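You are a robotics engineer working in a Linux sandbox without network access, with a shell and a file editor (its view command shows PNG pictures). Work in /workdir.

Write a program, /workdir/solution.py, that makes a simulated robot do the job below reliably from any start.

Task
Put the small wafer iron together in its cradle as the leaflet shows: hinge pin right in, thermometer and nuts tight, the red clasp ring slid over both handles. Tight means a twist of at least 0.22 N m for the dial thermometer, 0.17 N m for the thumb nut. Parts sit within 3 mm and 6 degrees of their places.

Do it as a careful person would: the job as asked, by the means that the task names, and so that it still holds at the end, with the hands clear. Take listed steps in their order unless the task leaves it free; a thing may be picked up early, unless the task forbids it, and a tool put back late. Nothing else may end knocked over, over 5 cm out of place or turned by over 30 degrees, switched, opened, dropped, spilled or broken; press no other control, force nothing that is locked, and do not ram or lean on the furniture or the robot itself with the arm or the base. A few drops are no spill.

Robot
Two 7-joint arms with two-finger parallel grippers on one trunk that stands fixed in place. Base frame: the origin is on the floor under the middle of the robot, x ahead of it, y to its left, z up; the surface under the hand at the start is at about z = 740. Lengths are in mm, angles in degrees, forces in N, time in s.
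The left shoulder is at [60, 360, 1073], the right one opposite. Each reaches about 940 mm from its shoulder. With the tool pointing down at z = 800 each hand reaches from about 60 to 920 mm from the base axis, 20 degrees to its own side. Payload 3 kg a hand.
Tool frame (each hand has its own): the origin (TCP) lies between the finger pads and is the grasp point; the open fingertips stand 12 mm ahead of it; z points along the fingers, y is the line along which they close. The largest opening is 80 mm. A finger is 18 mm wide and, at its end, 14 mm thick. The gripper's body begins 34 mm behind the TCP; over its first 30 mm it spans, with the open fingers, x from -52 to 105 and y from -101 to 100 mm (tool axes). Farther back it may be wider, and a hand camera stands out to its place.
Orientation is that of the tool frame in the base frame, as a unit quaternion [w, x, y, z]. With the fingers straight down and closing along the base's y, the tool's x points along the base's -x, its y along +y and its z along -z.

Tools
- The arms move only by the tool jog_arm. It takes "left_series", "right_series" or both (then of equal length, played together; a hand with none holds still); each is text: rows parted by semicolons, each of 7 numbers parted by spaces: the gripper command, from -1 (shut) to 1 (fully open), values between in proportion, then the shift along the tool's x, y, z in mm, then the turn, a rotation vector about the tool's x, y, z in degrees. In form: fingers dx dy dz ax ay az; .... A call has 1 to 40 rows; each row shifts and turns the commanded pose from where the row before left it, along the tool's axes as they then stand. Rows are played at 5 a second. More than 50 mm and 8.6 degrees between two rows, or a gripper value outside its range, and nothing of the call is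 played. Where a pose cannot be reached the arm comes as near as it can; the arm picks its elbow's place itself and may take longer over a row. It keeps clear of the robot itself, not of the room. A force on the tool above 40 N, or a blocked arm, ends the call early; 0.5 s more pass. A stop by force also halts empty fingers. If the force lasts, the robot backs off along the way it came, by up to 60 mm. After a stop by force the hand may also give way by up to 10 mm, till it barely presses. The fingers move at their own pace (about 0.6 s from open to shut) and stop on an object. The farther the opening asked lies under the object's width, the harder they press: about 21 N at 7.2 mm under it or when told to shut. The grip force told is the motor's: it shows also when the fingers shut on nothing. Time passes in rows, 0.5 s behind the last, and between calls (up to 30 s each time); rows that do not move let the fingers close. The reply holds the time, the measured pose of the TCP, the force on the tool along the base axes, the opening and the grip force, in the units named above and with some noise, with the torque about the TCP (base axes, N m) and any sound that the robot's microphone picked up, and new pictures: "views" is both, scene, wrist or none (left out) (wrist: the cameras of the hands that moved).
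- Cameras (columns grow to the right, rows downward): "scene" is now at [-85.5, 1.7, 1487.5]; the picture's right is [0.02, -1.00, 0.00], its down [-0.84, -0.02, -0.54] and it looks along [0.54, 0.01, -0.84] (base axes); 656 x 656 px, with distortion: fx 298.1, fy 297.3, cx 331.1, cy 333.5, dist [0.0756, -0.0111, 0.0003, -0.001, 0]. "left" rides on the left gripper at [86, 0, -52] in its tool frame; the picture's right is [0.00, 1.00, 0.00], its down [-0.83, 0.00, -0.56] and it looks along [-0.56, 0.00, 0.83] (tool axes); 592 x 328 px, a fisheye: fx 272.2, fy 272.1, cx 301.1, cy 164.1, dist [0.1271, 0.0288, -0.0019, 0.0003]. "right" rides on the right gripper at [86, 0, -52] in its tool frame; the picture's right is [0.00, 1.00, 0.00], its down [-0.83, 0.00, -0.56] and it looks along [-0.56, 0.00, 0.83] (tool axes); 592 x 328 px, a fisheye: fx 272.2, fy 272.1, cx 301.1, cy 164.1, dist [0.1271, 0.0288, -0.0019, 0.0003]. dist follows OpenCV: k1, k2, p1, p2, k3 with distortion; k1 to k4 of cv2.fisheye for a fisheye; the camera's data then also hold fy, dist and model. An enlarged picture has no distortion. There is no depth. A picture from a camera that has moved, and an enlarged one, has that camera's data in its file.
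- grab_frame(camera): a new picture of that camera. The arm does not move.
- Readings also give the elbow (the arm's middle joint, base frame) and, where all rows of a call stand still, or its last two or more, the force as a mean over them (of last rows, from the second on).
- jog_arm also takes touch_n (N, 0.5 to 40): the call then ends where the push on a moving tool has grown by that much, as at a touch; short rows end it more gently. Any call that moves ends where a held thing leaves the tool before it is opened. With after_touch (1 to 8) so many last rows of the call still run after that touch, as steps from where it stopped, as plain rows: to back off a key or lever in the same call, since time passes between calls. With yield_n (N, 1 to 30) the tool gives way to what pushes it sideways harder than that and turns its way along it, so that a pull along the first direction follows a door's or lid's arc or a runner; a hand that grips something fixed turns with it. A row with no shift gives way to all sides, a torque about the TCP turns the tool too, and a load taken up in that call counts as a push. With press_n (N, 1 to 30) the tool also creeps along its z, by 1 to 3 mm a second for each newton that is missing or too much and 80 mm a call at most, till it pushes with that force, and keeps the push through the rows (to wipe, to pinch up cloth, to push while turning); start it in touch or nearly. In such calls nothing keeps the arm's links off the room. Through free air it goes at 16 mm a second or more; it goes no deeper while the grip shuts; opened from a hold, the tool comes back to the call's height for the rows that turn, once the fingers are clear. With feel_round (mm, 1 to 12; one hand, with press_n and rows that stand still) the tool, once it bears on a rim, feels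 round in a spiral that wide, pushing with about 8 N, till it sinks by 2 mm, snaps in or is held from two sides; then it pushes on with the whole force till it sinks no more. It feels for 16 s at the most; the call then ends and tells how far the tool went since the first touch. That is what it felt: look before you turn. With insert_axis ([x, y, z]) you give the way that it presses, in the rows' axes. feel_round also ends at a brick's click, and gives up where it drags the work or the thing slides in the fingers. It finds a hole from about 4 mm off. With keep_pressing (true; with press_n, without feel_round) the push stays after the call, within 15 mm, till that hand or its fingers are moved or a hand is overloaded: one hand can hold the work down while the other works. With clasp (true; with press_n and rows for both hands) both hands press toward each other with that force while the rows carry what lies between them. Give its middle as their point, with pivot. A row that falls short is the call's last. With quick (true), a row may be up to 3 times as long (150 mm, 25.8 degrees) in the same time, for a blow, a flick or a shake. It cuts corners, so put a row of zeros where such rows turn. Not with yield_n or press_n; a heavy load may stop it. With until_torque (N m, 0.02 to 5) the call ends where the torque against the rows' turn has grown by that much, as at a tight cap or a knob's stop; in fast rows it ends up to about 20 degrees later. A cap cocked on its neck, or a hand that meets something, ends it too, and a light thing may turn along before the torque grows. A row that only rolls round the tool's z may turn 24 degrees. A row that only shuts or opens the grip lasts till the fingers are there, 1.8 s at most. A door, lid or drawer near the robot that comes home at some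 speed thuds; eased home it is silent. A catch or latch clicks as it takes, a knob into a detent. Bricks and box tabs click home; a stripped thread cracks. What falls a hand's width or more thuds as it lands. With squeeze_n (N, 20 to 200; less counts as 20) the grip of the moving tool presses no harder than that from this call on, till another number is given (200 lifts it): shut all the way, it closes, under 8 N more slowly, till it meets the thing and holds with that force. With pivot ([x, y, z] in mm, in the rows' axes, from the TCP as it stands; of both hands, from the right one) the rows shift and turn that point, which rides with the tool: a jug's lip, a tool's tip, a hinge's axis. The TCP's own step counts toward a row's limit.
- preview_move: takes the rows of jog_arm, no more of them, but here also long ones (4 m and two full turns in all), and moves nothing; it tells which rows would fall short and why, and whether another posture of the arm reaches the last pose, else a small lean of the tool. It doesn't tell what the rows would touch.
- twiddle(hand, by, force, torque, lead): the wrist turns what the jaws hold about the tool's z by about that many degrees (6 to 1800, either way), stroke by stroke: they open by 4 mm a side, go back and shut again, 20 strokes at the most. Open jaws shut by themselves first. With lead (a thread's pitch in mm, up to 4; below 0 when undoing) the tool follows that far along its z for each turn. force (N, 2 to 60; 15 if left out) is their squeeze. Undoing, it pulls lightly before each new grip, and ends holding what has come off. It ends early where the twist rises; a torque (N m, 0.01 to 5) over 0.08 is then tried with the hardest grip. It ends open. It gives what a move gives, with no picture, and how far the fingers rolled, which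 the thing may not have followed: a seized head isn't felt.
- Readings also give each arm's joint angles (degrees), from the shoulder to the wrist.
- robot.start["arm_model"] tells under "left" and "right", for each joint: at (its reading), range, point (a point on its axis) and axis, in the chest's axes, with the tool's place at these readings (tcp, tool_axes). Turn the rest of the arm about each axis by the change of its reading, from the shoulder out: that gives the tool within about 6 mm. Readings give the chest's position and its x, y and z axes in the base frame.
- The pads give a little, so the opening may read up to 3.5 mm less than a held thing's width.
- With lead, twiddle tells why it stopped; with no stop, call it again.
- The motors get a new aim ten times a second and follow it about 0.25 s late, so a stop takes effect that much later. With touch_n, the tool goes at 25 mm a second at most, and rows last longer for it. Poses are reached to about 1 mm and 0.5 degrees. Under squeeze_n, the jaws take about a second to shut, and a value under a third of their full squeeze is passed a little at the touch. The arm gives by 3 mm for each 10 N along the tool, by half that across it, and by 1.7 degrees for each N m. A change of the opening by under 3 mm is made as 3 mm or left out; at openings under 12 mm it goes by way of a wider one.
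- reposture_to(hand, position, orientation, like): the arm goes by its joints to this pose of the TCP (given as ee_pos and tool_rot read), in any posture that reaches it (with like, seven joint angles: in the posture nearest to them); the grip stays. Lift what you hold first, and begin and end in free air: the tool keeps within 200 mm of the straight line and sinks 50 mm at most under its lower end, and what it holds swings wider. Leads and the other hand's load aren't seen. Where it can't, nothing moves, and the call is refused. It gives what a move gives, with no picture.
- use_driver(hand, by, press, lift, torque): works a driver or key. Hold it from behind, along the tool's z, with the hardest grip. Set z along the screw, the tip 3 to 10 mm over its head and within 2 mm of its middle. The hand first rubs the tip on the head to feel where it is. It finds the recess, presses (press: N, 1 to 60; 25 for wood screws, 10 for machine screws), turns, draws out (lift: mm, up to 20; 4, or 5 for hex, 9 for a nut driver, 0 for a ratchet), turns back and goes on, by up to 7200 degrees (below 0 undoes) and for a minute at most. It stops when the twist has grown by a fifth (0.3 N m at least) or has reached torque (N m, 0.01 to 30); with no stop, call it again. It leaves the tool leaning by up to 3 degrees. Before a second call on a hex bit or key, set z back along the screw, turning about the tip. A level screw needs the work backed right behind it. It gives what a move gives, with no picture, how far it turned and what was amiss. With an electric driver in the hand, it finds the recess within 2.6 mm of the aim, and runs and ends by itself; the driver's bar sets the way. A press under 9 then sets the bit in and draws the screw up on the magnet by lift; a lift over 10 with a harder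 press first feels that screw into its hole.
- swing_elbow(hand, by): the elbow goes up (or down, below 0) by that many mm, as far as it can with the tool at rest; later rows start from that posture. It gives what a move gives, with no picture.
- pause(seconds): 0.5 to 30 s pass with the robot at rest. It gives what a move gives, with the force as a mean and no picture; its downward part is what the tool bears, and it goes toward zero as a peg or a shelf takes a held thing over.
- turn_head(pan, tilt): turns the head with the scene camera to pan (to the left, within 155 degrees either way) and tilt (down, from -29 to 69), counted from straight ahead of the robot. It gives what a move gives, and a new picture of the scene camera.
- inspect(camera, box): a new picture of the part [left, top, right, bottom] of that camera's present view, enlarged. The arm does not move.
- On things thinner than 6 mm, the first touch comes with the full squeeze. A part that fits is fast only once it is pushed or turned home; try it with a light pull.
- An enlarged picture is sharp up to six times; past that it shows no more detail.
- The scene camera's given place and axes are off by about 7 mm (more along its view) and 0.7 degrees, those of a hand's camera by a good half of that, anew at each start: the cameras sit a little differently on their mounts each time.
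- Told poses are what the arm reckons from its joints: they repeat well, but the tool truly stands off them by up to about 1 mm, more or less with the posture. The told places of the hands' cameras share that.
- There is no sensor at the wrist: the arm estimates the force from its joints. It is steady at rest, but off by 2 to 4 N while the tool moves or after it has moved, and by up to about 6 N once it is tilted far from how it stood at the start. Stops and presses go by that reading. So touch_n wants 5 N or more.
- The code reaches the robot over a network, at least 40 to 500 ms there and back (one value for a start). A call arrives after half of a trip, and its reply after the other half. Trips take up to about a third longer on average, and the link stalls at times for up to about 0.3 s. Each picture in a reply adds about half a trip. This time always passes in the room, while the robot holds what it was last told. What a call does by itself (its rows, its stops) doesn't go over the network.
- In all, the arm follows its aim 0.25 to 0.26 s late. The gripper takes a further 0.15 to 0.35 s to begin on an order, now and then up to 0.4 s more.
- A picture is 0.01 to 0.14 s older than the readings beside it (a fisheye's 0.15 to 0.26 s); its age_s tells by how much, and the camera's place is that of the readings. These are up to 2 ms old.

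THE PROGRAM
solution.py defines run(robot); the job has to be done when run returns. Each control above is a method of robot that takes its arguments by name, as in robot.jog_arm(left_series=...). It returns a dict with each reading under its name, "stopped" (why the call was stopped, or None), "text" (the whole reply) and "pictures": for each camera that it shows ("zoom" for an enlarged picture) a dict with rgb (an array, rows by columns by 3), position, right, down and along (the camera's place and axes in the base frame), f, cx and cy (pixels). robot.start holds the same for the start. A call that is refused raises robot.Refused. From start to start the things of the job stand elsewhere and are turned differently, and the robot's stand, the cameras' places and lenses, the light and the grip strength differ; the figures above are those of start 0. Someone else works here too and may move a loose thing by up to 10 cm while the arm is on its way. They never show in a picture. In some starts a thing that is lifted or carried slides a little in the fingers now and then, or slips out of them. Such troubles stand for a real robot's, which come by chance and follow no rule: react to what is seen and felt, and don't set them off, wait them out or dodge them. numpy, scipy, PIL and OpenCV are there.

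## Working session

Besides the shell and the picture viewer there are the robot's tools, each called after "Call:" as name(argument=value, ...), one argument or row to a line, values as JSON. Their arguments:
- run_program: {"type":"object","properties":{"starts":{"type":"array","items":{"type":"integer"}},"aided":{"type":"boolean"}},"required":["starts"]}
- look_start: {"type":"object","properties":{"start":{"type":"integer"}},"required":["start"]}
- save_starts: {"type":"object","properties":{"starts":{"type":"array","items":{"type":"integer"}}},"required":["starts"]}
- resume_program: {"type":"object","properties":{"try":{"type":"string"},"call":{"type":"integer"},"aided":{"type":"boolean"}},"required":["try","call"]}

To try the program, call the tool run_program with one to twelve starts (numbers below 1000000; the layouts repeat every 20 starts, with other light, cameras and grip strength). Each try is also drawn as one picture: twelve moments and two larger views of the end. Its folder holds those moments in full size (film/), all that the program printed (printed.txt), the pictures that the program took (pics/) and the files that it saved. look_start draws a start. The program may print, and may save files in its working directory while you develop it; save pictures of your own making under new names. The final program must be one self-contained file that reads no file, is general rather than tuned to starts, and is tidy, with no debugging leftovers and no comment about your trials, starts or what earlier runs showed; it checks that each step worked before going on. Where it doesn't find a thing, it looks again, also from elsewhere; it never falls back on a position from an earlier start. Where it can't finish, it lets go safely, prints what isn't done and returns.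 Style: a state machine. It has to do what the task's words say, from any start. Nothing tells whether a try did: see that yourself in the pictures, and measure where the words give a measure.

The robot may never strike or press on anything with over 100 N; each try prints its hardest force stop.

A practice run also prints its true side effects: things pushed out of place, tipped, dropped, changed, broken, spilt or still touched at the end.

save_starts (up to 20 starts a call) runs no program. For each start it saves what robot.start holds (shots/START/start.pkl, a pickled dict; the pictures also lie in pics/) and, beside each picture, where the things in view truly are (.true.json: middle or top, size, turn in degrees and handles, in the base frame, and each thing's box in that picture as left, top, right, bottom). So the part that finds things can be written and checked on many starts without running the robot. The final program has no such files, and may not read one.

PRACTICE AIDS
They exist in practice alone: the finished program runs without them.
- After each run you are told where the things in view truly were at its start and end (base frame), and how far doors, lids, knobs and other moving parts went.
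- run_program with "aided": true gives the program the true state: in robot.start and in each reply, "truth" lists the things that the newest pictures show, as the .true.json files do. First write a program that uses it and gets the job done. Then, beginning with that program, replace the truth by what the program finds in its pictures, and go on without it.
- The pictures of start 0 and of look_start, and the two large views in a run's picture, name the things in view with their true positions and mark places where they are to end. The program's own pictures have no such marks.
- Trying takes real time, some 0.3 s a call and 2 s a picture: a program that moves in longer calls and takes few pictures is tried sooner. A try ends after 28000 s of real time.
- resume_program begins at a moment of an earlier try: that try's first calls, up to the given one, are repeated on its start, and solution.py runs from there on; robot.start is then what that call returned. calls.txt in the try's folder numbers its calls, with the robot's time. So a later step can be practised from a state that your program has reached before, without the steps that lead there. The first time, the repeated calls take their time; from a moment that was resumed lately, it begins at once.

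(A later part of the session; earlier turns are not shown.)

View /tmp/m.png

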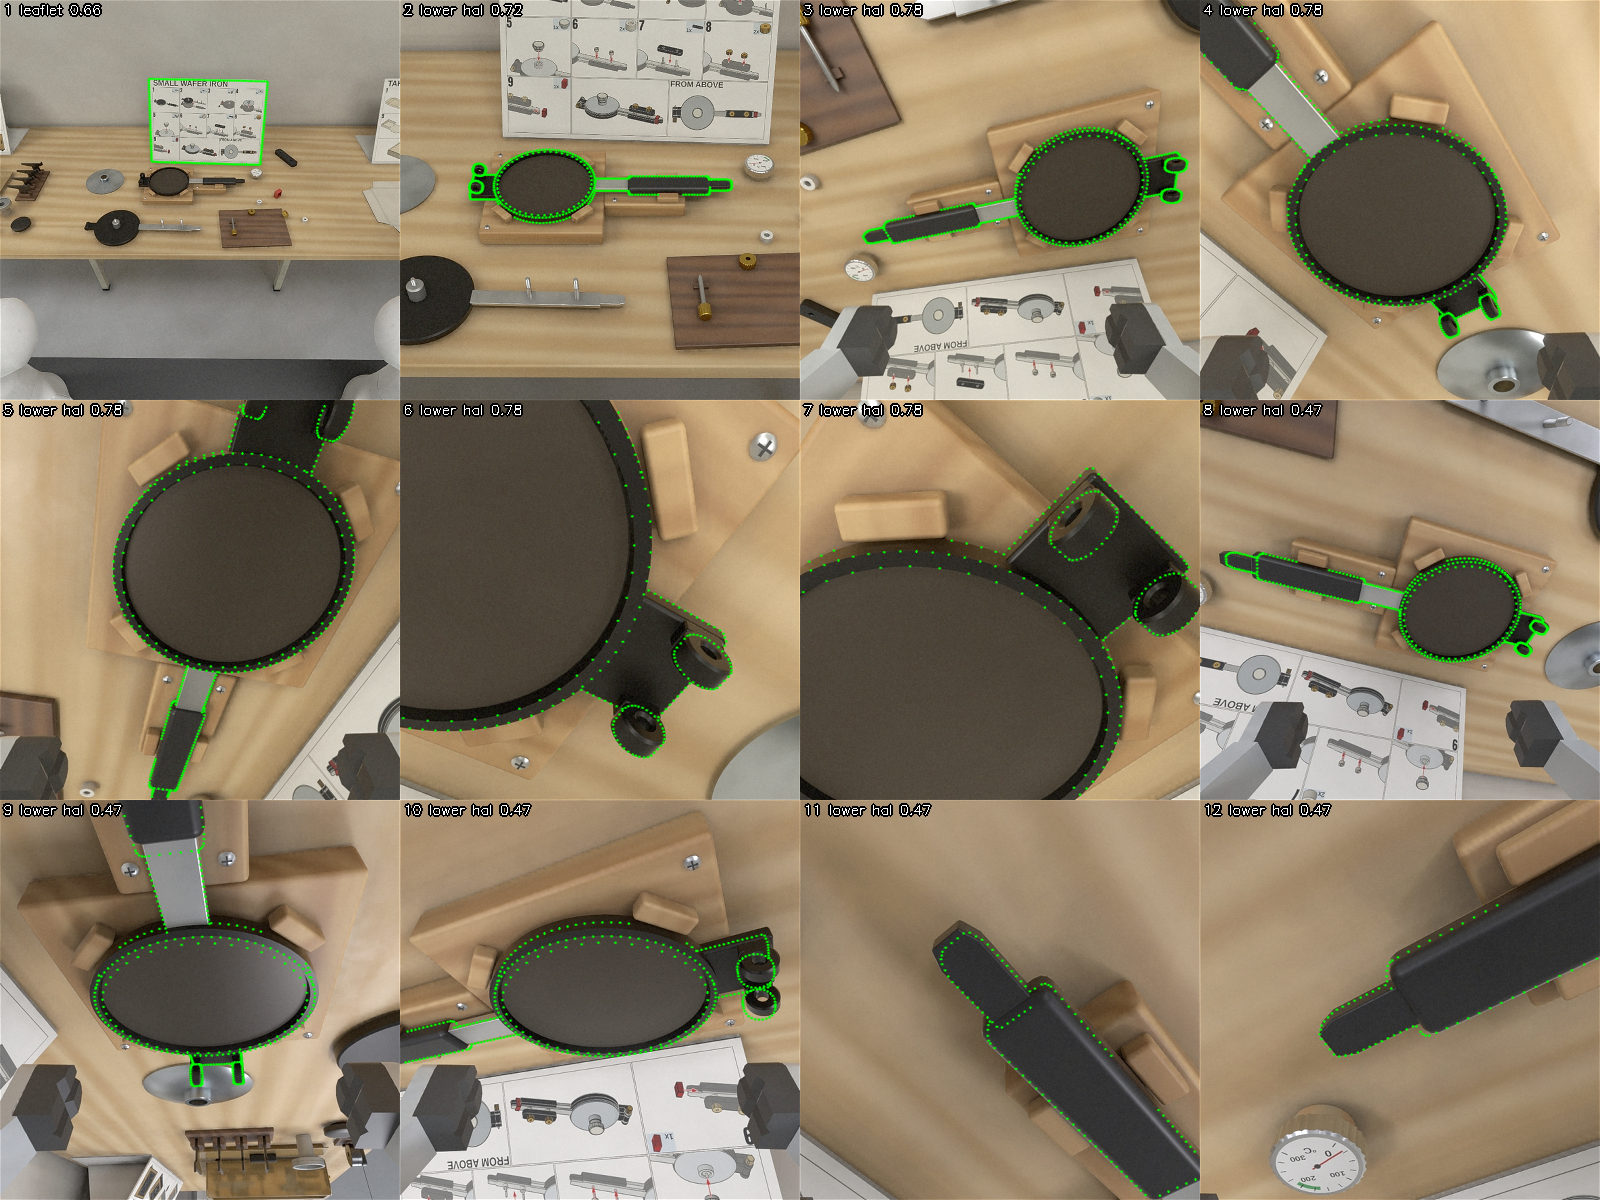

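```bash
cd /workdir; wc -l src/*.py dev/*.py | tail -60; cat src/10_geometry.py src/40_views.py
```

```text
   103 src/10_geometry.py
   116 src/20_shapes.py
   151 src/30_models.py
   273 src/40_views.py
   178 src/50_arm.py
   174 src/60_plans.py
   113 src/70_bench.py
   582 src/80_job.py
     1 dev/_resume.py
    49 dev/ba.py
    38 dev/d1.py
    56 dev/dimfit.py
     7 dev/dm.py
    14 dev/e1.py
    26 dev/e2.py
    19 dev/e3.py
    34 dev/e4.py
    22 dev/e5.py
    81 dev/explib.py
    26 dev/f1.py
    36 dev/f2.py
    32 dev/f3.py
   129 dev/fit0.py
    16 dev/g1.py
    38 dev/g2.py
    75 dev/g3.py
    27 dev/h1.py
   132 dev/log.py
    27 dev/m10.py
    27 dev/m11.py
    12 dev/m12.py
     9 dev/m13.py
    16 dev/m5.py
    14 dev/m6.py
    13 dev/m7.py
    20 dev/m8.py
    12 dev/m9.py
   113 dev/mock.py
    17 dev/mont.py
    26 dev/off.py
    27 dev/ofl.py
    52 dev/p1.py
  1690 dev/sol.py
    14 dev/t1.py
     8 dev/t2.py
    10 dev/t3.py
    13 dev/t4.py
    26 dev/t5.py
    26 dev/t6.py
    38 dev/vw.py
  4758 total
"""Puts the small wafer iron together in its cradle, in the order of its leaflet.

Every part has a model of its edges and colours. The head camera finds the parts roughly and the hand cameras
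measure them, on the table, in the fingers and on the iron. A state machine (class Job) fetches one part after
the other, feels it home, screws it tight where the leaflet asks for that, and looks whether it sits right.
Lengths are in mm and angles in degrees; poses are 4 x 4 matrices, in the base frame unless said otherwise.
"""
import collections
import contextlib
import functools
import itertools

import cv2
import numpy as np
from scipy.spatial import KDTree
from scipy.spatial.transform import Rotation

TABLE = 740.0
UP = np.array([0.0, 0.0, 1.0])
inv = np.linalg.inv
norm = np.linalg.norm


# ---------------------------------------------------------------- geometry

def unit(v):
    v = np.asarray(v, float)
    return v / np.maximum(norm(v, axis=-1, keepdims=True), 1e-12)


def pose(shift=(0, 0, 0), turn=(0, 0, 0)):
    """A 4 x 4 pose from a shift and a rotation vector in degrees."""
    T = np.eye(4)
    T[:3, :3] = Rotation.from_rotvec(np.radians(turn)).as_matrix()
    T[:3, 3] = shift
    return T


def frame(origin, x, z):
    """The pose at origin whose z axis is z and whose x axis lies nearest to x."""
    T = pose(origin)
    z = unit(z)
    y = unit(np.cross(z, x))
    T[:3, :3] = np.column_stack([np.cross(y, z), y, z])
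    return T


def apply(T, points):
    return np.asarray(points, float) @ T[:3, :3].T + T[:3, 3]


def placed(T, origin):
    """T's orientation at another origin."""
    T = T.copy()
    T[:3, 3] = origin
    return T


def shifted(T, shift):
    return placed(T, T[:3, 3] + shift)


def raised(T, by):
    return shifted(T, by * UP)


def nudged(T, twist):
    """T shifted and turned about its own origin, both along the parent's axes."""
    return placed(pose(turn=twist[3:]) @ T, T[:3, 3] + twist[:3])


def rotation_of(T):
    return np.degrees(Rotation.from_matrix(T[:3, :3]).as_rotvec())


def angle_between(a, b):
    return np.degrees(np.arccos(np.clip(unit(a) @ unit(b), -1, 1)))


def bearing(v):
    return np.degrees(np.arctan2(v[1], v[0]))


def heading(degrees):
    return np.array([np.cos(np.radians(degrees)), np.sin(np.radians(degrees)), 0.0])


def wrap(degrees):
    return (degrees + 180) % 360 - 180


def hand_pose(origin, yaw=0.0, lean=0.0):
    """Fingers down. At yaw 0 the camera is on the robot's side; a positive lean lifts it."""
    return pose(origin, (0, 0, yaw)) @ pose(turn=(0, 180 + lean, 0))


def yaw_of(T):
    """A tool's orientation is a yaw and a swing, the tilt that follows it."""
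    return np.degrees(np.arctan2(-T[1, 0] - T[0, 1], T[1, 1] - T[0, 0]))


def swing_of(T):
    return rotation_of(inv(hand_pose((0, 0, 0), yaw_of(T))) @ T)


# ---------------------------------------------------------------- pictures

def log_tones(rgb, floor):
    """Lightness, warmth and redness of a picture."""
    red, green, blue = cv2.split(np.log(cv2.GaussianBlur(rgb.astype(np.float32), (0, 0), 0.8) + floor))
    return cv2.merge([(red + green + blue) / 3, red - blue, red - green])


def wood_tone(rgb):
    """The tone of the table top, which fills much of the picture."""
    tones = log_tones(rgb, 8)[::4, ::4].reshape(-1, 3)
    tones = tones[tones[:, 1] > 0.75 * np.percentile(tones[:, 1], 90)]
    return np.median(tones[tones[:, 0] > np.percentile(tones[:, 0], 30)], 0)


def disc(radius):
    return cv2.getStructuringElement(cv2.MORPH_ELLIPSE, (2 * round(radius) + 1,) * 2)


class View:
    """An enlarged picture and the pose of the camera that took it."""

    def __init__(self, picture, camera, wood, tool=None, focus=1.0):
        self.rgb = picture['rgb']
        self.f = picture['f'] * focus
        self.centre = np.array([picture['cx'], picture['cy']])
        self.camera, self.tool = camera, tool
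        self.eye = camera[:3, 3]
        self.tones = log_tones(self.rgb, 30) * np.float32([1, 1.5, 1.5])
        light, warmth, redness = cv2.split(log_tones(self.rgb, 8) - wood)
        red = (redness > 0.45) & (redness > 0.7 * warmth)
        self.masks = dict(black=(light < -0.75) & (warmth < -0.17), pale=(light >= -0.75) & (warmth < -0.27),
                          brass=(warmth > 0.38) & ~red, red=red,
                          brown=(light < -0.42) & (abs(warmth) < 0.2) & (redness > 0.03 + 0.3 * warmth))

    def mask(self, colours):
        return np.any([self.masks[colour] for colour in colours.split()], 0)

    def pixels(self, points, to_camera):
        q = apply(to_camera, points)
        return q[..., :2] / np.maximum(q[..., 2:], 1.0) * self.f + self.centre

    def project(self, points):
        return self.pixels(points, inv(self.camera))

    def inside(self, pixels, margin=4):
        return ((pixels > margin) & (pixels < len(self.rgb) - 1 - margin)).all(-1)

    def shows(self, part, T, blocked=None):
        """The share of the part that lies within the picture and not where it is blocked."""
        pixels = self.project(apply(T, part.cloud))
        columns, rows = np.int32(pixels[self.inside(pixels)]).T
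        return (len(rows) - (0 if blocked is None else blocked[rows, columns].sum())) / len(pixels)

    def on_level(self, pixel, z):
        ray = self.camera[:3, :3] @ np.r_[(pixel - self.centre) / self.f, 1]
        return self.eye + ray * (z - self.eye[2]) / ray[2]

    def scale_at(self, point):
        return self.f / max(apply(inv(self.camera), point)[2], 1.0)

    def covered(self, clouds, margin):
        """Where the hulls of the point clouds show, widened by margin pixels."""
        mask = np.zeros(self.rgb.shape[:2], np.uint8)
        for cloud in clouds:
            cloud = cloud[apply(inv(self.camera), cloud)[:, 2] > 20]
            if len(cloud):
                cv2.fillConvexPoly(mask, cv2.convexHull(np.int32(self.project(cloud))), 1)
        return cv2.dilate(mask, disc(margin)) > 0

    def outline(self, shape, to_camera, creases=True):
        """The shape's visible edge points: indices, pixels, outward normals and pixels per mm."""
        index = shape.visible(inv(to_camera)[:3, 3], creases)
        index = index[self.inside(self.pixels(shape.points[index], to_camera))]
        points = shape.points[index]
        pixels = self.pixels(points, to_camera)
        normals = unit(self.pixels(points + 0.1 * shape.tangents[index], to_camera) - pixels)[:, ::-1] * [1, -1]
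        outward = self.pixels(points + 0.1 * shape.faces[index].sum(1), to_camera) - pixels
        normals[(normals * outward).sum(1) < 0] *= -1
        return index, pixels, normals, self.f / apply(to_camera, points)[:, 2]

    @staticmethod
    def profiles(image, pixels, normals, steps):
        """The image along each normal, smoothed across it."""
        total = 0
        for aside in (-2, 0, 2):
            xy = (pixels + aside * normals[:, ::-1] * [1, -1])[:, None] + normals[:, None] * steps[:, None]
            total = total + cv2.remap(image, xy.astype(np.float32), None, cv2.INTER_LINEAR,
                                      borderMode=cv2.BORDER_REPLICATE)
        return total / 3

    def edges_near(self, pixels, normals, reach, colours=None):
        """Offset to the likeliest edge along each normal within reach pixels, and its clarity.
        With colours, an edge is where these colours end."""
        steps = np.arange(-int(reach) - 2, int(reach) + 2.1, 0.5)
        if colours:
            mask = cv2.GaussianBlur(self.mask(colours).astype(np.float32), (0, 0), 1.2)
            profile = self.profiles(mask, pixels, normals, steps)
            slope = np.maximum(profile[:, :-4] - profile[:, 4:], 0) / 4
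        else:
            profile = self.profiles(self.tones, pixels, normals, steps)
            slope = norm(profile[:, 4:] - profile[:, :-4], axis=2)
        before, here, after = slope[:, :-2], slope[:, 1:-1], slope[:, 2:]
        steps = steps[3:-3]
        merit = (here >= before) * (here > after) * np.sqrt(here) * np.exp(-1.4 * (steps / reach) ** 2)
        best = np.arange(len(pixels)), merit.argmax(1)
        a, b, c = before[best], here[best], after[best]
        offset = steps[best[1]] + 0.25 * np.clip((a - c) / np.minimum(a - 2 * b + c, -1e-9), -2, 2)
        return offset, np.clip((b - 0.025) / 0.08, 0, 1) * (merit[best] > 0)


def adjust(part, views, to_camera, spread, reach, screens=0):
    """Finds the parameters, each expected within its spread of zero, with which
    to_camera(parameters, view) lays the part on the views: first on the borders of its colours,
    from reach mm away, then on all edges. screens are shapes in the part's frame that hide some of it.
    Gives the parameters with the share of the outline that fits."""
    spread = np.maximum(spread, 1e-4)
    x = np.zeros(len(spread))
    while reach > 0.45:
        shape = screens + (part.painted if reach >= 2 else part.edges)
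        gaps, weights, slopes, blur = [], [], [], []
        for view in views:
            index, pixels, normals, scale = view.outline(shape, to_camera(x, view), creases=reach < 2)
            if len(index) == 0:
                continue
            offset, clarity = view.edges_near(pixels, normals, max(3, reach * np.median(scale)),
                                              part.colours if reach >= 2 else None)
            moved = [view.pixels(shape.points[index], to_camera(x + step, view)) - pixels
                     for step in 0.01 * np.eye(len(x))]
            slopes.append(np.einsum('knj,nj->nk', moved, normals) * 100 / scale[:, None])
            gaps.append(offset / scale)
            weights.append(clarity)
            blur.append(np.maximum(0.3, 1 / scale))
        if not gaps:
            return x, 0.0
        gaps, weights, slopes, blur = map(np.concatenate, (gaps, weights, slopes, blur))
        step = np.zeros(len(x))
        for _ in range(6):
            miss = gaps - slopes @ step
            trust = weights / (1 + (miss / np.maximum(0.3 * reach, 0.5 * blur)) ** 2) / (2 * blur) ** 2
            step = np.linalg.solve(slopes.T @ (slopes * trust[:, None]) + np.diag(spread ** -2),
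                                   slopes.T @ (trust * gaps) - x / spread ** 2)
        x += step
        reach *= 0.75
    return x, float(np.mean(weights / (1 + ((gaps - slopes @ step) / blur) ** 4)))


def refine(part, views, guess, spread, reach=5.0, screens=None):
    """The pose near guess that fits the views, and how well it does. screens are in the base frame.
    The arm's readings err a little, so the views may be shifted a little against each other."""
    def to_camera(x, view):
        slack = np.r_[0, 0, 0, x[6:]].reshape(-1, 3)
        return inv(view.camera) @ shifted(nudged(guess, x[:6]), slack[views.index(view)] - slack.mean(0))

    x, match = adjust(part, views, to_camera, np.r_[spread, [0.3] * 3 * len(views[1:])], reach,
                      screens.unseen().at(inv(guess)) if screens else 0)
    return nudged(guess, x[:6]), match


def examine(part, views, guess, screens):
    """Like refine, for a loose part. A small one may also lie on another side, or lean on something."""
    spread = [8, 8, 5, 12, 12, 12] if part.radius < 40 else [8, 8, 3, 3, 3, 8]
    fits = [refine(part, views, guess, spread, 8, screens)]
    if part.radius < 20:
        middle = part.middle(fits[0][0])
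        leaning = [pose(turn=tilt * heading(a)) @ guess for tilt in (25, 50) for a in range(0, 360, 45)]
        fits += [refine(part, views, shifted(way, middle - part.middle(way)), spread, 4, screens)
                 for way in ways_to_lie(part)[::2] + leaning]
    fits.sort(key=lambda fit: -fit[1])
    return max(fits[:1] + [refine(part, views, T, spread, 1.9, screens) for T, _ in fits[:3]], key=lambda fit: fit[1])


def fit_camera(views, iron):
    """The hand camera's mount and focal scale, and the iron's pose, from views of the lower half."""
    def to_camera(x, view):
        slack = x[13:].reshape(-1, 3)[views.index(view)]
        camera = shifted(view.tool, slack) @ MOUNT @ pose(x[6:9], x[9:12])
        return np.diag([1 + x[12] / 100] * 2 + [1, 1]) @ inv(camera) @ nudged(iron, x[:6])

    spread = [20, 20, 0.7, 0.1, 0.1, 4] + [4, 4, 7] + [0.4] * 3 + [0.7] + [0.3] * 3 * len(views)
    x, match = adjust(LOWER, views, to_camera, spread, 25)
    return MOUNT @ pose(x[6:9], x[9:12]), 1 + x[12] / 100, nudged(iron, x[:6]), match


def likeness(part, view, unknown, poses, play):
    """Shifts each pose over its level, by about play mm at most, till the part's colours overlap the view's
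    best; pixels that are unknown do not count. Gives the best overlap and its pose."""
    middle = np.mean([part.middle(T) for T in poses], 0)
    half = 24 if part.radius < 100 else 56
    zoom = half / (1.2 * part.radius * view.scale_at(middle))
    warp = np.column_stack([zoom * np.eye(2), 1.8 * half - zoom * view.project(middle)])

    def patch(mask):
        return cv2.warpAffine(np.float32(mask), warp, (int(3.6 * half),) * 2)

    def overlap(image, stencil):
        return cv2.matchTemplate(image, np.float32(stencil), cv2.TM_CCORR)

    colours = part.colours.split()
    known, seen = patch(~unknown), [patch(view.masks[colour] & ~unknown) for colour in colours]
    clutter = patch(view.mask('black pale ' + part.colours) & ~unknown)
    best = 0.0, poses[0]
    for T in poses:
        paint = np.zeros((2 * half, 2 * half), np.uint8)
        for shape, colour in part.pieces:
            corners = (view.project(apply(T, shape.points)) - view.project(part.middle(T))) * zoom + half
            cv2.fillConvexPoly(paint, cv2.convexHull(np.int32(corners * 8)), 1 + colours.index(colour), shift=3)
        around = (cv2.dilate(paint, disc(4)) > 0) & (cv2.dilate(paint, disc(1)) == 0)
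        hits = sum(overlap(image, paint == k + 1) for k, image in enumerate(seen))
        filled = hits / np.maximum(overlap(known, paint > 0), 0.5 * np.count_nonzero(paint))
        spilt = overlap(clutter, around) / np.maximum(overlap(known, around), 1)
        start = zoom * view.project(part.middle(T)) + warp[:, 2] - half
        allowed = cv2.circle(np.zeros(filled.shape, np.uint8), np.int32(start.round()).tolist(),
                             round(play * half / 1.2 / part.radius), 1, -1)
        _, score, _, corner = cv2.minMaxLoc(filled * (1 - spilt) * allowed)
        if score > best[0]:
            pixel = (np.add(corner, half) - warp[:, 2]) / zoom
            best = score, shifted(T, view.on_level(pixel, part.middle(T)[2]) - part.middle(T))
    return best


def ways_to_lie(part):
    """Orientations that cover how the part may lie on a level top."""
    step = 15 if part.radius < 70 else 4
    span = 360 if len(part.twins) in (1, 24) else 180
    return [pose(turn=(0, 0, yaw)) @ rest for rest in part.rests
            for yaw in range(0, 1 if part.round and rest[2, 2] > 0.99 else span, step)]


def spot(part, view, unknown, level_at):
    """The places in the view where the part seems to lie, best first, each with its likeness."""
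    scale = view.scale_at(view.on_level(view.centre, TABLE))
    shape, colour = max(part.pieces, key=lambda piece: np.prod(np.ptp(piece[0].points, axis=0) + 2))
    sides = np.sort(np.ptp(shape.points, axis=0))
    mask = np.uint8(view.masks[colour] & ~unknown)
    if part.radius < 40:
        mask = cv2.morphologyEx(mask, cv2.MORPH_TOPHAT, np.ones((round(2.6 * part.radius * scale) | 1,) * 2))
    mask = cv2.morphologyEx(mask, cv2.MORPH_OPEN, disc(max(1, 0.8 * scale)))
    _, _, stats, centroids = cv2.connectedComponentsWithStats(mask)
    found = []
    for area, centroid in zip(stats[1:, 4], centroids[1:]):
        point = view.on_level(centroid, TABLE + 10)
        if 0.15 < area / view.scale_at(point) ** 2 / (sides[1] * sides[2]) < 3 and 150 < point[0] < 1100:
            level = level_at(point)
            seed = (shape.points.min(0) + shape.points.max(0)) / 2
            poses = [part.lying(T, np.r_[0, 0, level]) for T in ways_to_lie(part)]
            poses = [shifted(T, view.on_level(centroid, apply(T, seed)[2]) - apply(T, seed)) for T in poses]
            found.append(likeness(part, view, unknown, poses, 25))
    return sorted(found, key=lambda entry: -entry[0])


def track(part, view, centred, last, screens):
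    """Like refine, for a half of the iron, which is mostly hidden. It may have slid and swung within its
    play round the pose centred, but is most likely where it was last."""
    shape = screens.unseen() + part.edges.at(last)
    index, _, normals, scale = view.outline(shape, inv(view.camera))
    if len(index) < 20:
        return last, 0.0
    points, across = apply(inv(last), shape.points[index]), np.array([-0.6, 0.6]) * np.median(scale)

    def contrast(x, y, swing):
        T = centred @ pose(HINGE + (x, y, 0), (0, 0, np.degrees(swing / 300))) @ pose(-HINGE)
        moved = apply(T, points)
        sides = view.profiles(view.tones, view.project(moved), normals, across)
        likely = 1 - norm(moved - shape.points[index], axis=1).mean() / 150
        return np.minimum(norm(sides[:, 0] - sides[:, 1], axis=1), 0.25).mean() * likely, T

    most = 8 if part.name == LOWER.name else 16
    shifts = itertools.product(range(-3, 4), range(-4, 5), range(-most, most + 1))
    best = max(itertools.starmap(contrast, shifts), key=lambda entry: entry[0])[1]
    return refine(part, [view], best, [1, 1, 0.5, 0.1, 0.1, 0.3], 1.5, screens)
```

```bash
cd /workdir; cat src/50_arm.py src/60_plans.py
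```

```text
# ---------------------------------------------------------------- arms and cameras

class Trouble(Exception):
    """The step in hand did not work out; the state machine decides what follows."""


MOUNT = frame((86.4, 0, -52.1), (0, 1, 0), (-0.5622, 0, 0.827))


def camera_pose(picture):
    return frame(picture['position'], picture['right'], picture['along'])


def enlarge(robot, name, lens, camera, point, span):
    """An enlarged picture about span mm wide around point."""
    x, y, depth = apply(inv(camera), point)
    ends = np.array([[x - span / 2, y], [x + span / 2, y]]) / max(depth, 20)
    radius = norm(ends, axis=1, keepdims=True) + 1e-9
    bent = np.arctan(radius) if lens.get('model') == 'fisheye' else radius
    k1, k2 = lens.get('dist', (0, 0))[:2]
    ends *= bent * (1 + k1 * bent ** 2 + k2 * bent ** 4) / radius
    (left, v0), (right, v1) = ends * lens['f'] + [lens['cx'], lens['cy']]
    rows, columns = lens['rgb'].shape[:2]
    left = int(np.clip(left, 0, columns - 40))
    right = int(np.clip(right, left + 40, columns))
    middle = int(np.clip((v0 + v1) / 2, 8, rows - 8))
    return robot.inspect(camera=name, box=[left, middle - 8, right, middle + 8])['pictures']['zoom']


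class Head:
    """The scene camera, turned to the table."""

    def __init__(self, robot):
        self.robot = robot
        self.lens = robot.turn_head(pan=0, tilt=48)['pictures']['scene']
        self.correction, self.wood = np.eye(4), None

    def look(self, point, span):
        picture = enlarge(self.robot, 'scene', self.lens, camera_pose(self.lens), point, span)
        if self.wood is None:
            self.wood = wood_tone(picture['rgb'])
        return View(picture, self.correction @ camera_pose(picture), self.wood)

    def align(self, seen, iron):
        """Learns how the camera sits from the lower half, which seemed to be at seen and is at iron."""
        self.wood = None
        view = self.look(apply(seen, (80, 0, 0)), 560)
        guess = shifted(view.camera, (iron - seen)[:3, 3])
        twist, _ = adjust(LOWER, [view], lambda x, _: inv(nudged(guess, x)) @ iron, [9, 9, 9, 0.7, 0.7, 0.7], 14)
        self.correction = nudged(guess, twist) @ inv(view.camera)


class Arm:
    """One arm with its gripper and camera. It keeps track of the commanded pose, from which rows count."""

    def __init__(self, robot, side):
        self.robot, self.side = robot, side
        self.sign = 1 if side == 'left' else -1
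        self.shoulder = np.array([60.0, 360.0 * self.sign, 1073.0])
        self.lens = robot.start['pictures'][side]
        self.mount, self.focus, self.wood = MOUNT, 1.0, None
        self.home = hand_pose((300, 700 * self.sign, 1050))
        self.mishaps = []   # tool poses at which something has gone wrong
        self.read(robot.start)
        self.aim, self.opening = self.tcp, self.width

    def read(self, reply):
        w, x, y, z = reply[self.side + '_tool_rot']
        self.tcp = pose(reply[self.side + '_ee_pos'], Rotation.from_quat([x, y, z, w]).as_rotvec(degrees=True))
        self.force = np.array(reply[self.side + '_wrist_force'])
        self.torque = np.array(reply[self.side + '_wrist_torque'])
        self.width = reply[self.side + '_width']
        return reply

    def twist_at(self, T):
        """The yaw of T counted from the middle of the wrist's range, and that middle."""
        middle = bearing(T[:3, 3] - self.shoulder) - 45 * self.sign
        return wrap(yaw_of(T) - middle), middle

    def stretch(self, T):
        """How far the wrist has to be from the shoulder for the tool to stand at T."""
        flange = apply(T, (0, 0, -207)) - self.shoulder
        along = flange @ T[:3, 2]
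        return np.hypot(norm(flange - along * T[:3, 2]) - 88, along)

    def reaches(self, T):
        return 195 < self.stretch(T) < 700 and abs(self.twist_at(T)[0]) < 148

    def unease(self, T):
        """What speaks against standing at T: a wrist near its end, a stretched arm, mishaps near it."""
        alike = [max(0, 1 - norm(rotation_of(inv(other) @ T)) / 40) for other in self.mishaps
                 if norm((other - T)[:3, 3]) < 25]
        return abs(self.twist_at(T)[0]) / 100 + max(0, self.stretch(T) - 660) / 20 + 2.5 * sum(alike)

    def way(self, start, goal, step, turn):
        """Poses from start to goal that keep the wrist within its range."""
        yaws = [sum(self.twist_at(T)) for T in (start, goal)]
        swings = [swing_of(T) for T in (start, goal)]
        shift = goal[:3, 3] - start[:3, 3]
        degrees = np.hypot(yaws[1] - yaws[0], norm(swings[1] - swings[0])) * 1.1
        count = int(np.ceil(max(norm(shift) / step, degrees / turn, 1)))
        return [hand_pose(start[:3, 3] + s * shift, yaws[0] + s * (yaws[1] - yaws[0]))
                @ pose(turn=swings[0] + s * (swings[1] - swings[0]))
                for s in np.arange(1, count + 1) / count]

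    def play(self, poses, **options):
        """Runs through the poses. Gives why that was stopped, or None."""
        for first in range(0, len(poses), 40):
            part = poses[first:first + 40]
            steps = [inv(a) @ b for a, b in zip([self.aim] + part, part)]
            rows = '; '.join(' '.join(f'{v:.4f}' for v in (self.opening / 40 - 1, *S[:3, 3], *rotation_of(S)))
                             for S in steps)
            reply = self.read(self.robot.jog_arm(**{self.side + '_series': rows}, **options))
            self.aim = self.tcp if reply['stopped'] or 'press_n' in options else part[-1]
            if reply['stopped']:
                return reply['stopped']
        return None

    def move(self, *goals, step=40.0, turn=8.0):
        """Moves through free air by way of the goals and settles at the last."""
        poses = []
        for start, goal in zip((self.aim,) + goals, goals):
            poses += self.way(start, goal, step, turn)
        stopped = self.play(poses + poses[-1:])
        self.aim = placed(self.aim, self.tcp[:3, 3])
        if stopped or norm(self.tcp[:3, 3] - goals[-1][:3, 3]) > 7:
            raise Trouble(f'the {self.side} arm did not get through: {stopped or "out of reach"}')

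    def feel(self, goal, force, step=1.5):
        """Creeps toward goal until a touch. Gives how many mm were left to go."""
        along = unit(goal[:3, 3] - self.aim[:3, 3])
        stopped = self.play(self.way(self.aim, goal, step, 2.0), touch_n=force)
        left = (goal[:3, 3] - self.tcp[:3, 3]) @ along
        if stopped and 'line' in stopped:
            self.aim = shifted(goal, -left * along)
        elif not stopped and left > 1.2:
            self.play([shifted(goal, -left * along)])
        return left

    def settle(self, goal, along):
        """Works off what friction leaves of the way to goal, across a direction."""
        for _ in range(5):
            miss = self.tcp[:3, 3] - goal[:3, 3]
            if norm(np.cross(miss, along)) < 0.35:
                break
            self.aim = shifted(goal, 0.7 * (miss - (miss @ along) * along))
            self.play([shifted(goal, -2 * along), goal, goal])
        self.aim = goal

    def rest(self):
        """Waits a moment and goes on from where the tool then is."""
        self.read(self.robot.pause(seconds=0.5))
        self.aim = self.tcp

    def set_opening(self, width):
        self.opening = float(np.clip(width, 0, 80))
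        self.play([self.aim])

    def screw(self, turns, torque):
        """Screws down what is between the fingers. Gives the turns rolled and why that ended early, or None."""
        reply = self.read(self.robot.twiddle(hand=self.side, by=min(round(360 * turns), 1800), lead=1.0, torque=torque))
        self.aim, self.opening = self.tcp, self.width
        return abs(reply['fingers rolled']) / 360, reply['stopped']

    def look(self, point, span):
        picture = enlarge(self.robot, self.side, self.lens, self.tcp @ self.mount, point, span)
        tool = placed(camera_pose(picture) @ inv(MOUNT), self.tcp[:3, 3])
        if self.wood is None:
            self.wood = wood_tone(picture['rgb'])
        return View(picture, tool @ self.mount, self.wood, tool, self.focus)


def viewpoint(point, distance, yaw=0.0, slant=30.0, lean=0.0):
    """The tool pose from which the hand camera sees point at a distance, slant degrees off the tool's axis."""
    sight = MOUNT[:3, 3] + distance * np.array([-np.sin(np.radians(slant)), 0, np.cos(np.radians(slant))])
    return hand_pose(point, yaw, lean) @ pose(-sight)


# ---------------------------------------------------------------- holds, steps and room for the hand

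FINGERTIP = 12.6
APPROACH = pose((0, 0, -45))
Plan = collections.namedtuple('Plan', 'price arm hold take opening put')


def hand_boxes(width, opening):
    """Boxes (lowest and highest corner) that the gripper fills while it closes from opening to width."""
    half = [((-9.5, width / 2, -8), (9.5, opening / 2 + 14.5, FINGERTIP - 1)),
            ((-11, width / 2, -40), (11, opening / 2 + 24, -8))]
    mirrored = [((x0, -y1, z0), (x1, -y0, z1)) for (x0, y0, z0), (x1, y1, z1) in half]
    return np.array(half + mirrored + [((-35, -104, -110), (35, 104, -32)), ((-55, -60, -110), (108, 60, -42)),
                                       ((-65, -65, -300), (65, 65, -100))], float)


def near(cloud, point, distance=370):
    return cloud[norm(cloud - point, axis=1) < distance]


def clearance(tool, boxes, cloud):
    """How far the boxes, riding on the tool, are from the table top and the points of the cloud, up to 25 mm."""
    gap = min(25, tool[2, 3] + (boxes * tool[2, :3]).min(1).sum(1).min() - TABLE)
    points = tool[:3, :3].T @ (cloud - tool[:3, 3]).T
    for axis, (low, high) in enumerate(zip(boxes.min((0, 1)) - gap, boxes.max((0, 1)) + gap)):
        points = points[:, (points[axis] > low) & (points[axis] < high)]
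    outside = np.maximum(np.maximum(boxes[:, 0, :, None] - points, points - boxes[:, 1, :, None]), 0)
    return min(gap, np.sqrt((outside ** 2).sum(1).min(initial=np.inf)))


class Hold:
    """A way to take a part by two sides that lie width apart, with the tool's pose in the part's frame."""

    def __init__(self, price, width, tool):
        self.price, self.width, self.tool = price, width, tool


def holds(width, pad, depths, leans, turns=((0, 180, 0),), shifts=((0, 0, 0),)):
    """Holds in which the pads meet the part at pad, and the fingertips go on past it by a depth."""
    ways = [Hold(abs(lean) / 15 + (depths[0] - depth) / 1.5 + norm(shift) / 10, width,
                 pose(np.add(pad, shift), turn) @ pose(turn=(0, lean, 0)) @ pose((0, 0, depth - FINGERTIP)))
            for depth, lean, turn, shift in itertools.product(depths, leans, turns, shifts)]
    return sorted(ways, key=lambda hold: hold.price)


SLANT = 180 / np.sqrt(2)
LEANS = (0, -15, 15, -30, 30, 45)
ALL_LEANS = LEANS + (-45, 60, -60, 75, 90)
HOLDS = {
    LOWER: holds(16, (252, 0, 7), [3], (-15, -30), [(180, 0, 0)]),
    PLATE: holds(22, (0, 0, 23), [9], [0], [(SLANT, SLANT, 0), (-SLANT, SLANT, 0)]),
    PIN: holds(15.5, (0, 0, 5.5), [5.5, 3.5, 1.5], (0, -15, 15, 30, 45), [(SLANT, 0, -SLANT)]),
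    COVER: holds(32, (0, 0, 15.5), [5.5, 3], LEANS),
    DIAL: holds(43, (0, 0, 18), [7, 4], LEANS),
    SPACER: holds(16.8, (0, 0, 5), [3.3, 1.5, 0, -1.5, -3], ALL_LEANS) + holds(10, (0, 0, 5), [3, 0], [0], [(90, 0, 0)])
    + holds(16.8, (0, 0, 5), [3.3, 0], [0], shifts=[(5, 0, 0), (-5, 0, 0)]),
    GRIP: holds(30, (0, 0, 7), [5, 3, 1], LEANS, shifts=[(x, 0, 0) for x in (0, -18, 18, -36, 36)]),
    NUT: holds(22.5, (0, 0, 6), [3.5, 1.5, 0, -1.5], ALL_LEANS) + holds(12, (0, 0, 6), [4, 0], [0], [(90, 0, 0)]),
    RING: holds(23.6, (0, 0, 0), [5, 2.5, 0.5], ALL_LEANS, [(0, -90, 0)],
                [(x, 0, z) for x in (0, 4) for z in (0, -4, 4)])
    + holds(13.3, (0, 0, 0), [4, 0], ALL_LEANS, [(90, 0, 0)])
    + holds(26.6, (0, 0, 0), [4, 1], ALL_LEANS, [np.full(3, -120 / np.sqrt(3))]),
}


class Step:
    """One step of the leaflet. The part comes along entry, from run_up mm away, to its seat, which is given in
    the frame of its base. With a torque it is screwed on over the last mm, the thread, of 1 mm pitch."""

    def __init__(self, part, base, seat, run_up, entry=(0, 0, -1), push=7.0, thread=0.0, torque=None):
        self.part, self.base, self.seat = part, base, seat
        self.run_up, self.entry, self.push = run_up, np.array(entry, float), push
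        self.thread, self.torque = thread, torque
        self.slides = entry[2] == 0     # nothing but friction keeps it in its seat
        self.tight = not torque
        self.turns = 0.0                # how far it has been screwed
        self.done = False
        self.shaken = False             # it is done, but may have slid since


def leaflet_steps():
    return [Step(PLATE, LOWER, pose((0, 0, 10.7)), 28, push=10),
            Step(PIN, LOWER, frame(HINGE - (0, 41, 0), UP, (0, 1, 0)), 60, entry=(0, 1, 0), push=14),
            Step(COVER, PLATE, pose((0, 0, 12.5)), 42),
            Step(DIAL, PLATE, pose((0, 0, 34.9)), 20, thread=4.0, torque=0.22),
            *[Step(SPACER, PLATE, pose((x, 0, 12.3)), 47) for x in STUDS],
            Step(GRIP, PLATE, pose((np.mean(STUDS), 0, 22.3)), 37),
            *[Step(NUT, PLATE, pose((x, 0, 36.3)), 23, thread=6.6, torque=0.17) for x in STUDS],
            Step(RING, PLATE, frame((241.4, 0, 2.2), UP, (1, 0, 0)), 40, entry=(-1, 0, 0), push=15)]


class Site:
    """A pose at which a part is to be taken or let go of, among the points of a cloud that the hand keeps clear
    of. The hand comes and goes along its own axis, and with the part also from the shift come_from."""

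    def __init__(self, part, T, cloud, come_from=(0, 0, 0)):
        self.part, self.pose, self.come_from = part, T, come_from
        self.cloud = near(cloud, part.middle(T))
        self.stance = functools.cache(self.stance)

    def stance(self, arm, hold, spare):
        """The price and tool pose of the best way to have that hold with spare mm of opening, or None."""
        boxes = hand_boxes(hold.width, hold.width + spare)
        options = [(arm.unease(tool), tool) for tool in self.pose @ np.array(self.part.twins) @ hold.tool
                   if tool[2, 2] < -0.45 and all(map(arm.reaches, (tool, raised(tool, 50), tool @ APPROACH)))]
        best = None
        for price, tool in sorted(options, key=lambda option: option[0]):
            if best and best[0] <= price:
                break
            gap = clearance(tool, boxes, self.cloud)
            if gap > 1.8:
                price += max(0, 2.8 - gap) * 2 + max(0, 8 - clearance(raised(tool, 5), boxes, self.cloud)) / 2
                ways = [tool @ APPROACH, tool @ pose(APPROACH[:3, 3] / 2), shifted(tool, self.come_from)]
                if (best is None or price < best[0]) and all(clearance(way, boxes, self.cloud) > 1.8 for way in ways):
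                    best = price, tool
        return best

    def price(self, arms):
        """The price of the best way to take the part here; infinite if there is none."""
        best = np.inf
        for hold, arm in itertools.product(HOLDS[self.part], arms):
            if hold.price < best - 0.5 and (found := self.stance(arm, hold, 7)):
                best = min(best, hold.price + found[0])
        return best


def plan_move(arm, start, goal):
    """The best plan to take the part at one site and let go of it at another; None if there is none."""
    best = None
    for hold in HOLDS[start.part]:
        if (best is None or hold.price < best.price) and start.stance(arm, hold, 7):
            put = goal.stance(arm, hold, 6)
            for spare, extra in ((14, 0), (7, 1.5)) if put else ():
                take = start.stance(arm, hold, spare)
                if take and (best is None or hold.price + extra + take[0] + put[0] < best.price):
                    best = Plan(hold.price + extra + take[0] + put[0], arm, hold, take[1], hold.width + spare, put[1])
    return best


def way_out(load, cloud):
    """The level shift that brings the points of a load out from under whatever overhangs them."""
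    tree = KDTree(cloud[cloud[:, 2] > load[:, 2].min() + 2])

    def gap(start, end):
        return min(tree.query(load + shift, distance_upper_bound=9)[0].min() for shift in np.linspace(start, end, 25))

    least = min(5, gap(0 * UP, 0 * UP) - 0.7)
    shifts = [distance * heading(a) for distance in (10, 20, 35, 50, 75) for a in range(0, 360, 30)]
    return next((shift for shift in [0 * UP] + shifts
                 if gap(shift, shift + 75 * UP) > least and gap(0 * UP, shift) > least), 0 * UP)


def find_route(arm, goal, boxes, cloud):
    """Corners of a way to goal: up, across with room to spare, and down."""
    levels = (0, 785, 800, 830, 860, 890, 930, 1000, 1060)
    stretches = [arm.stretch(arm.aim), arm.stretch(goal)]
    least, most = min(190, *stretches) - 3, max(702, *stretches) + 3
    for margin, pull, level, turn_early in itertools.product((12, 4), (0, -70, 70, -140, 140), levels, (False, True)):
        first, last = (raised(T, max(0, level - T[2, 3])) for T in (arm.aim, goal))
        corners = [first]
        if pull:
            corners.append(shifted(first, (pull, 0, 0)))
        if turn_early:
            corners.append(placed(last, corners[-1][:3, 3]))
        if pull:
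            corners.append(shifted(last, (pull, 0, 0)))
        corners.append(last)
        poses = [first] + [T for a, b in zip(corners, corners[1:]) for T in arm.way(a, b, 20, 5)]
        if (all(least < arm.stretch(T) < most for T in poses)
                and all(clearance(T, boxes, cloud) > margin for T in poses)):
            return corners + [goal]
    raise Trouble(f'the {arm.side} arm has no free way')
```

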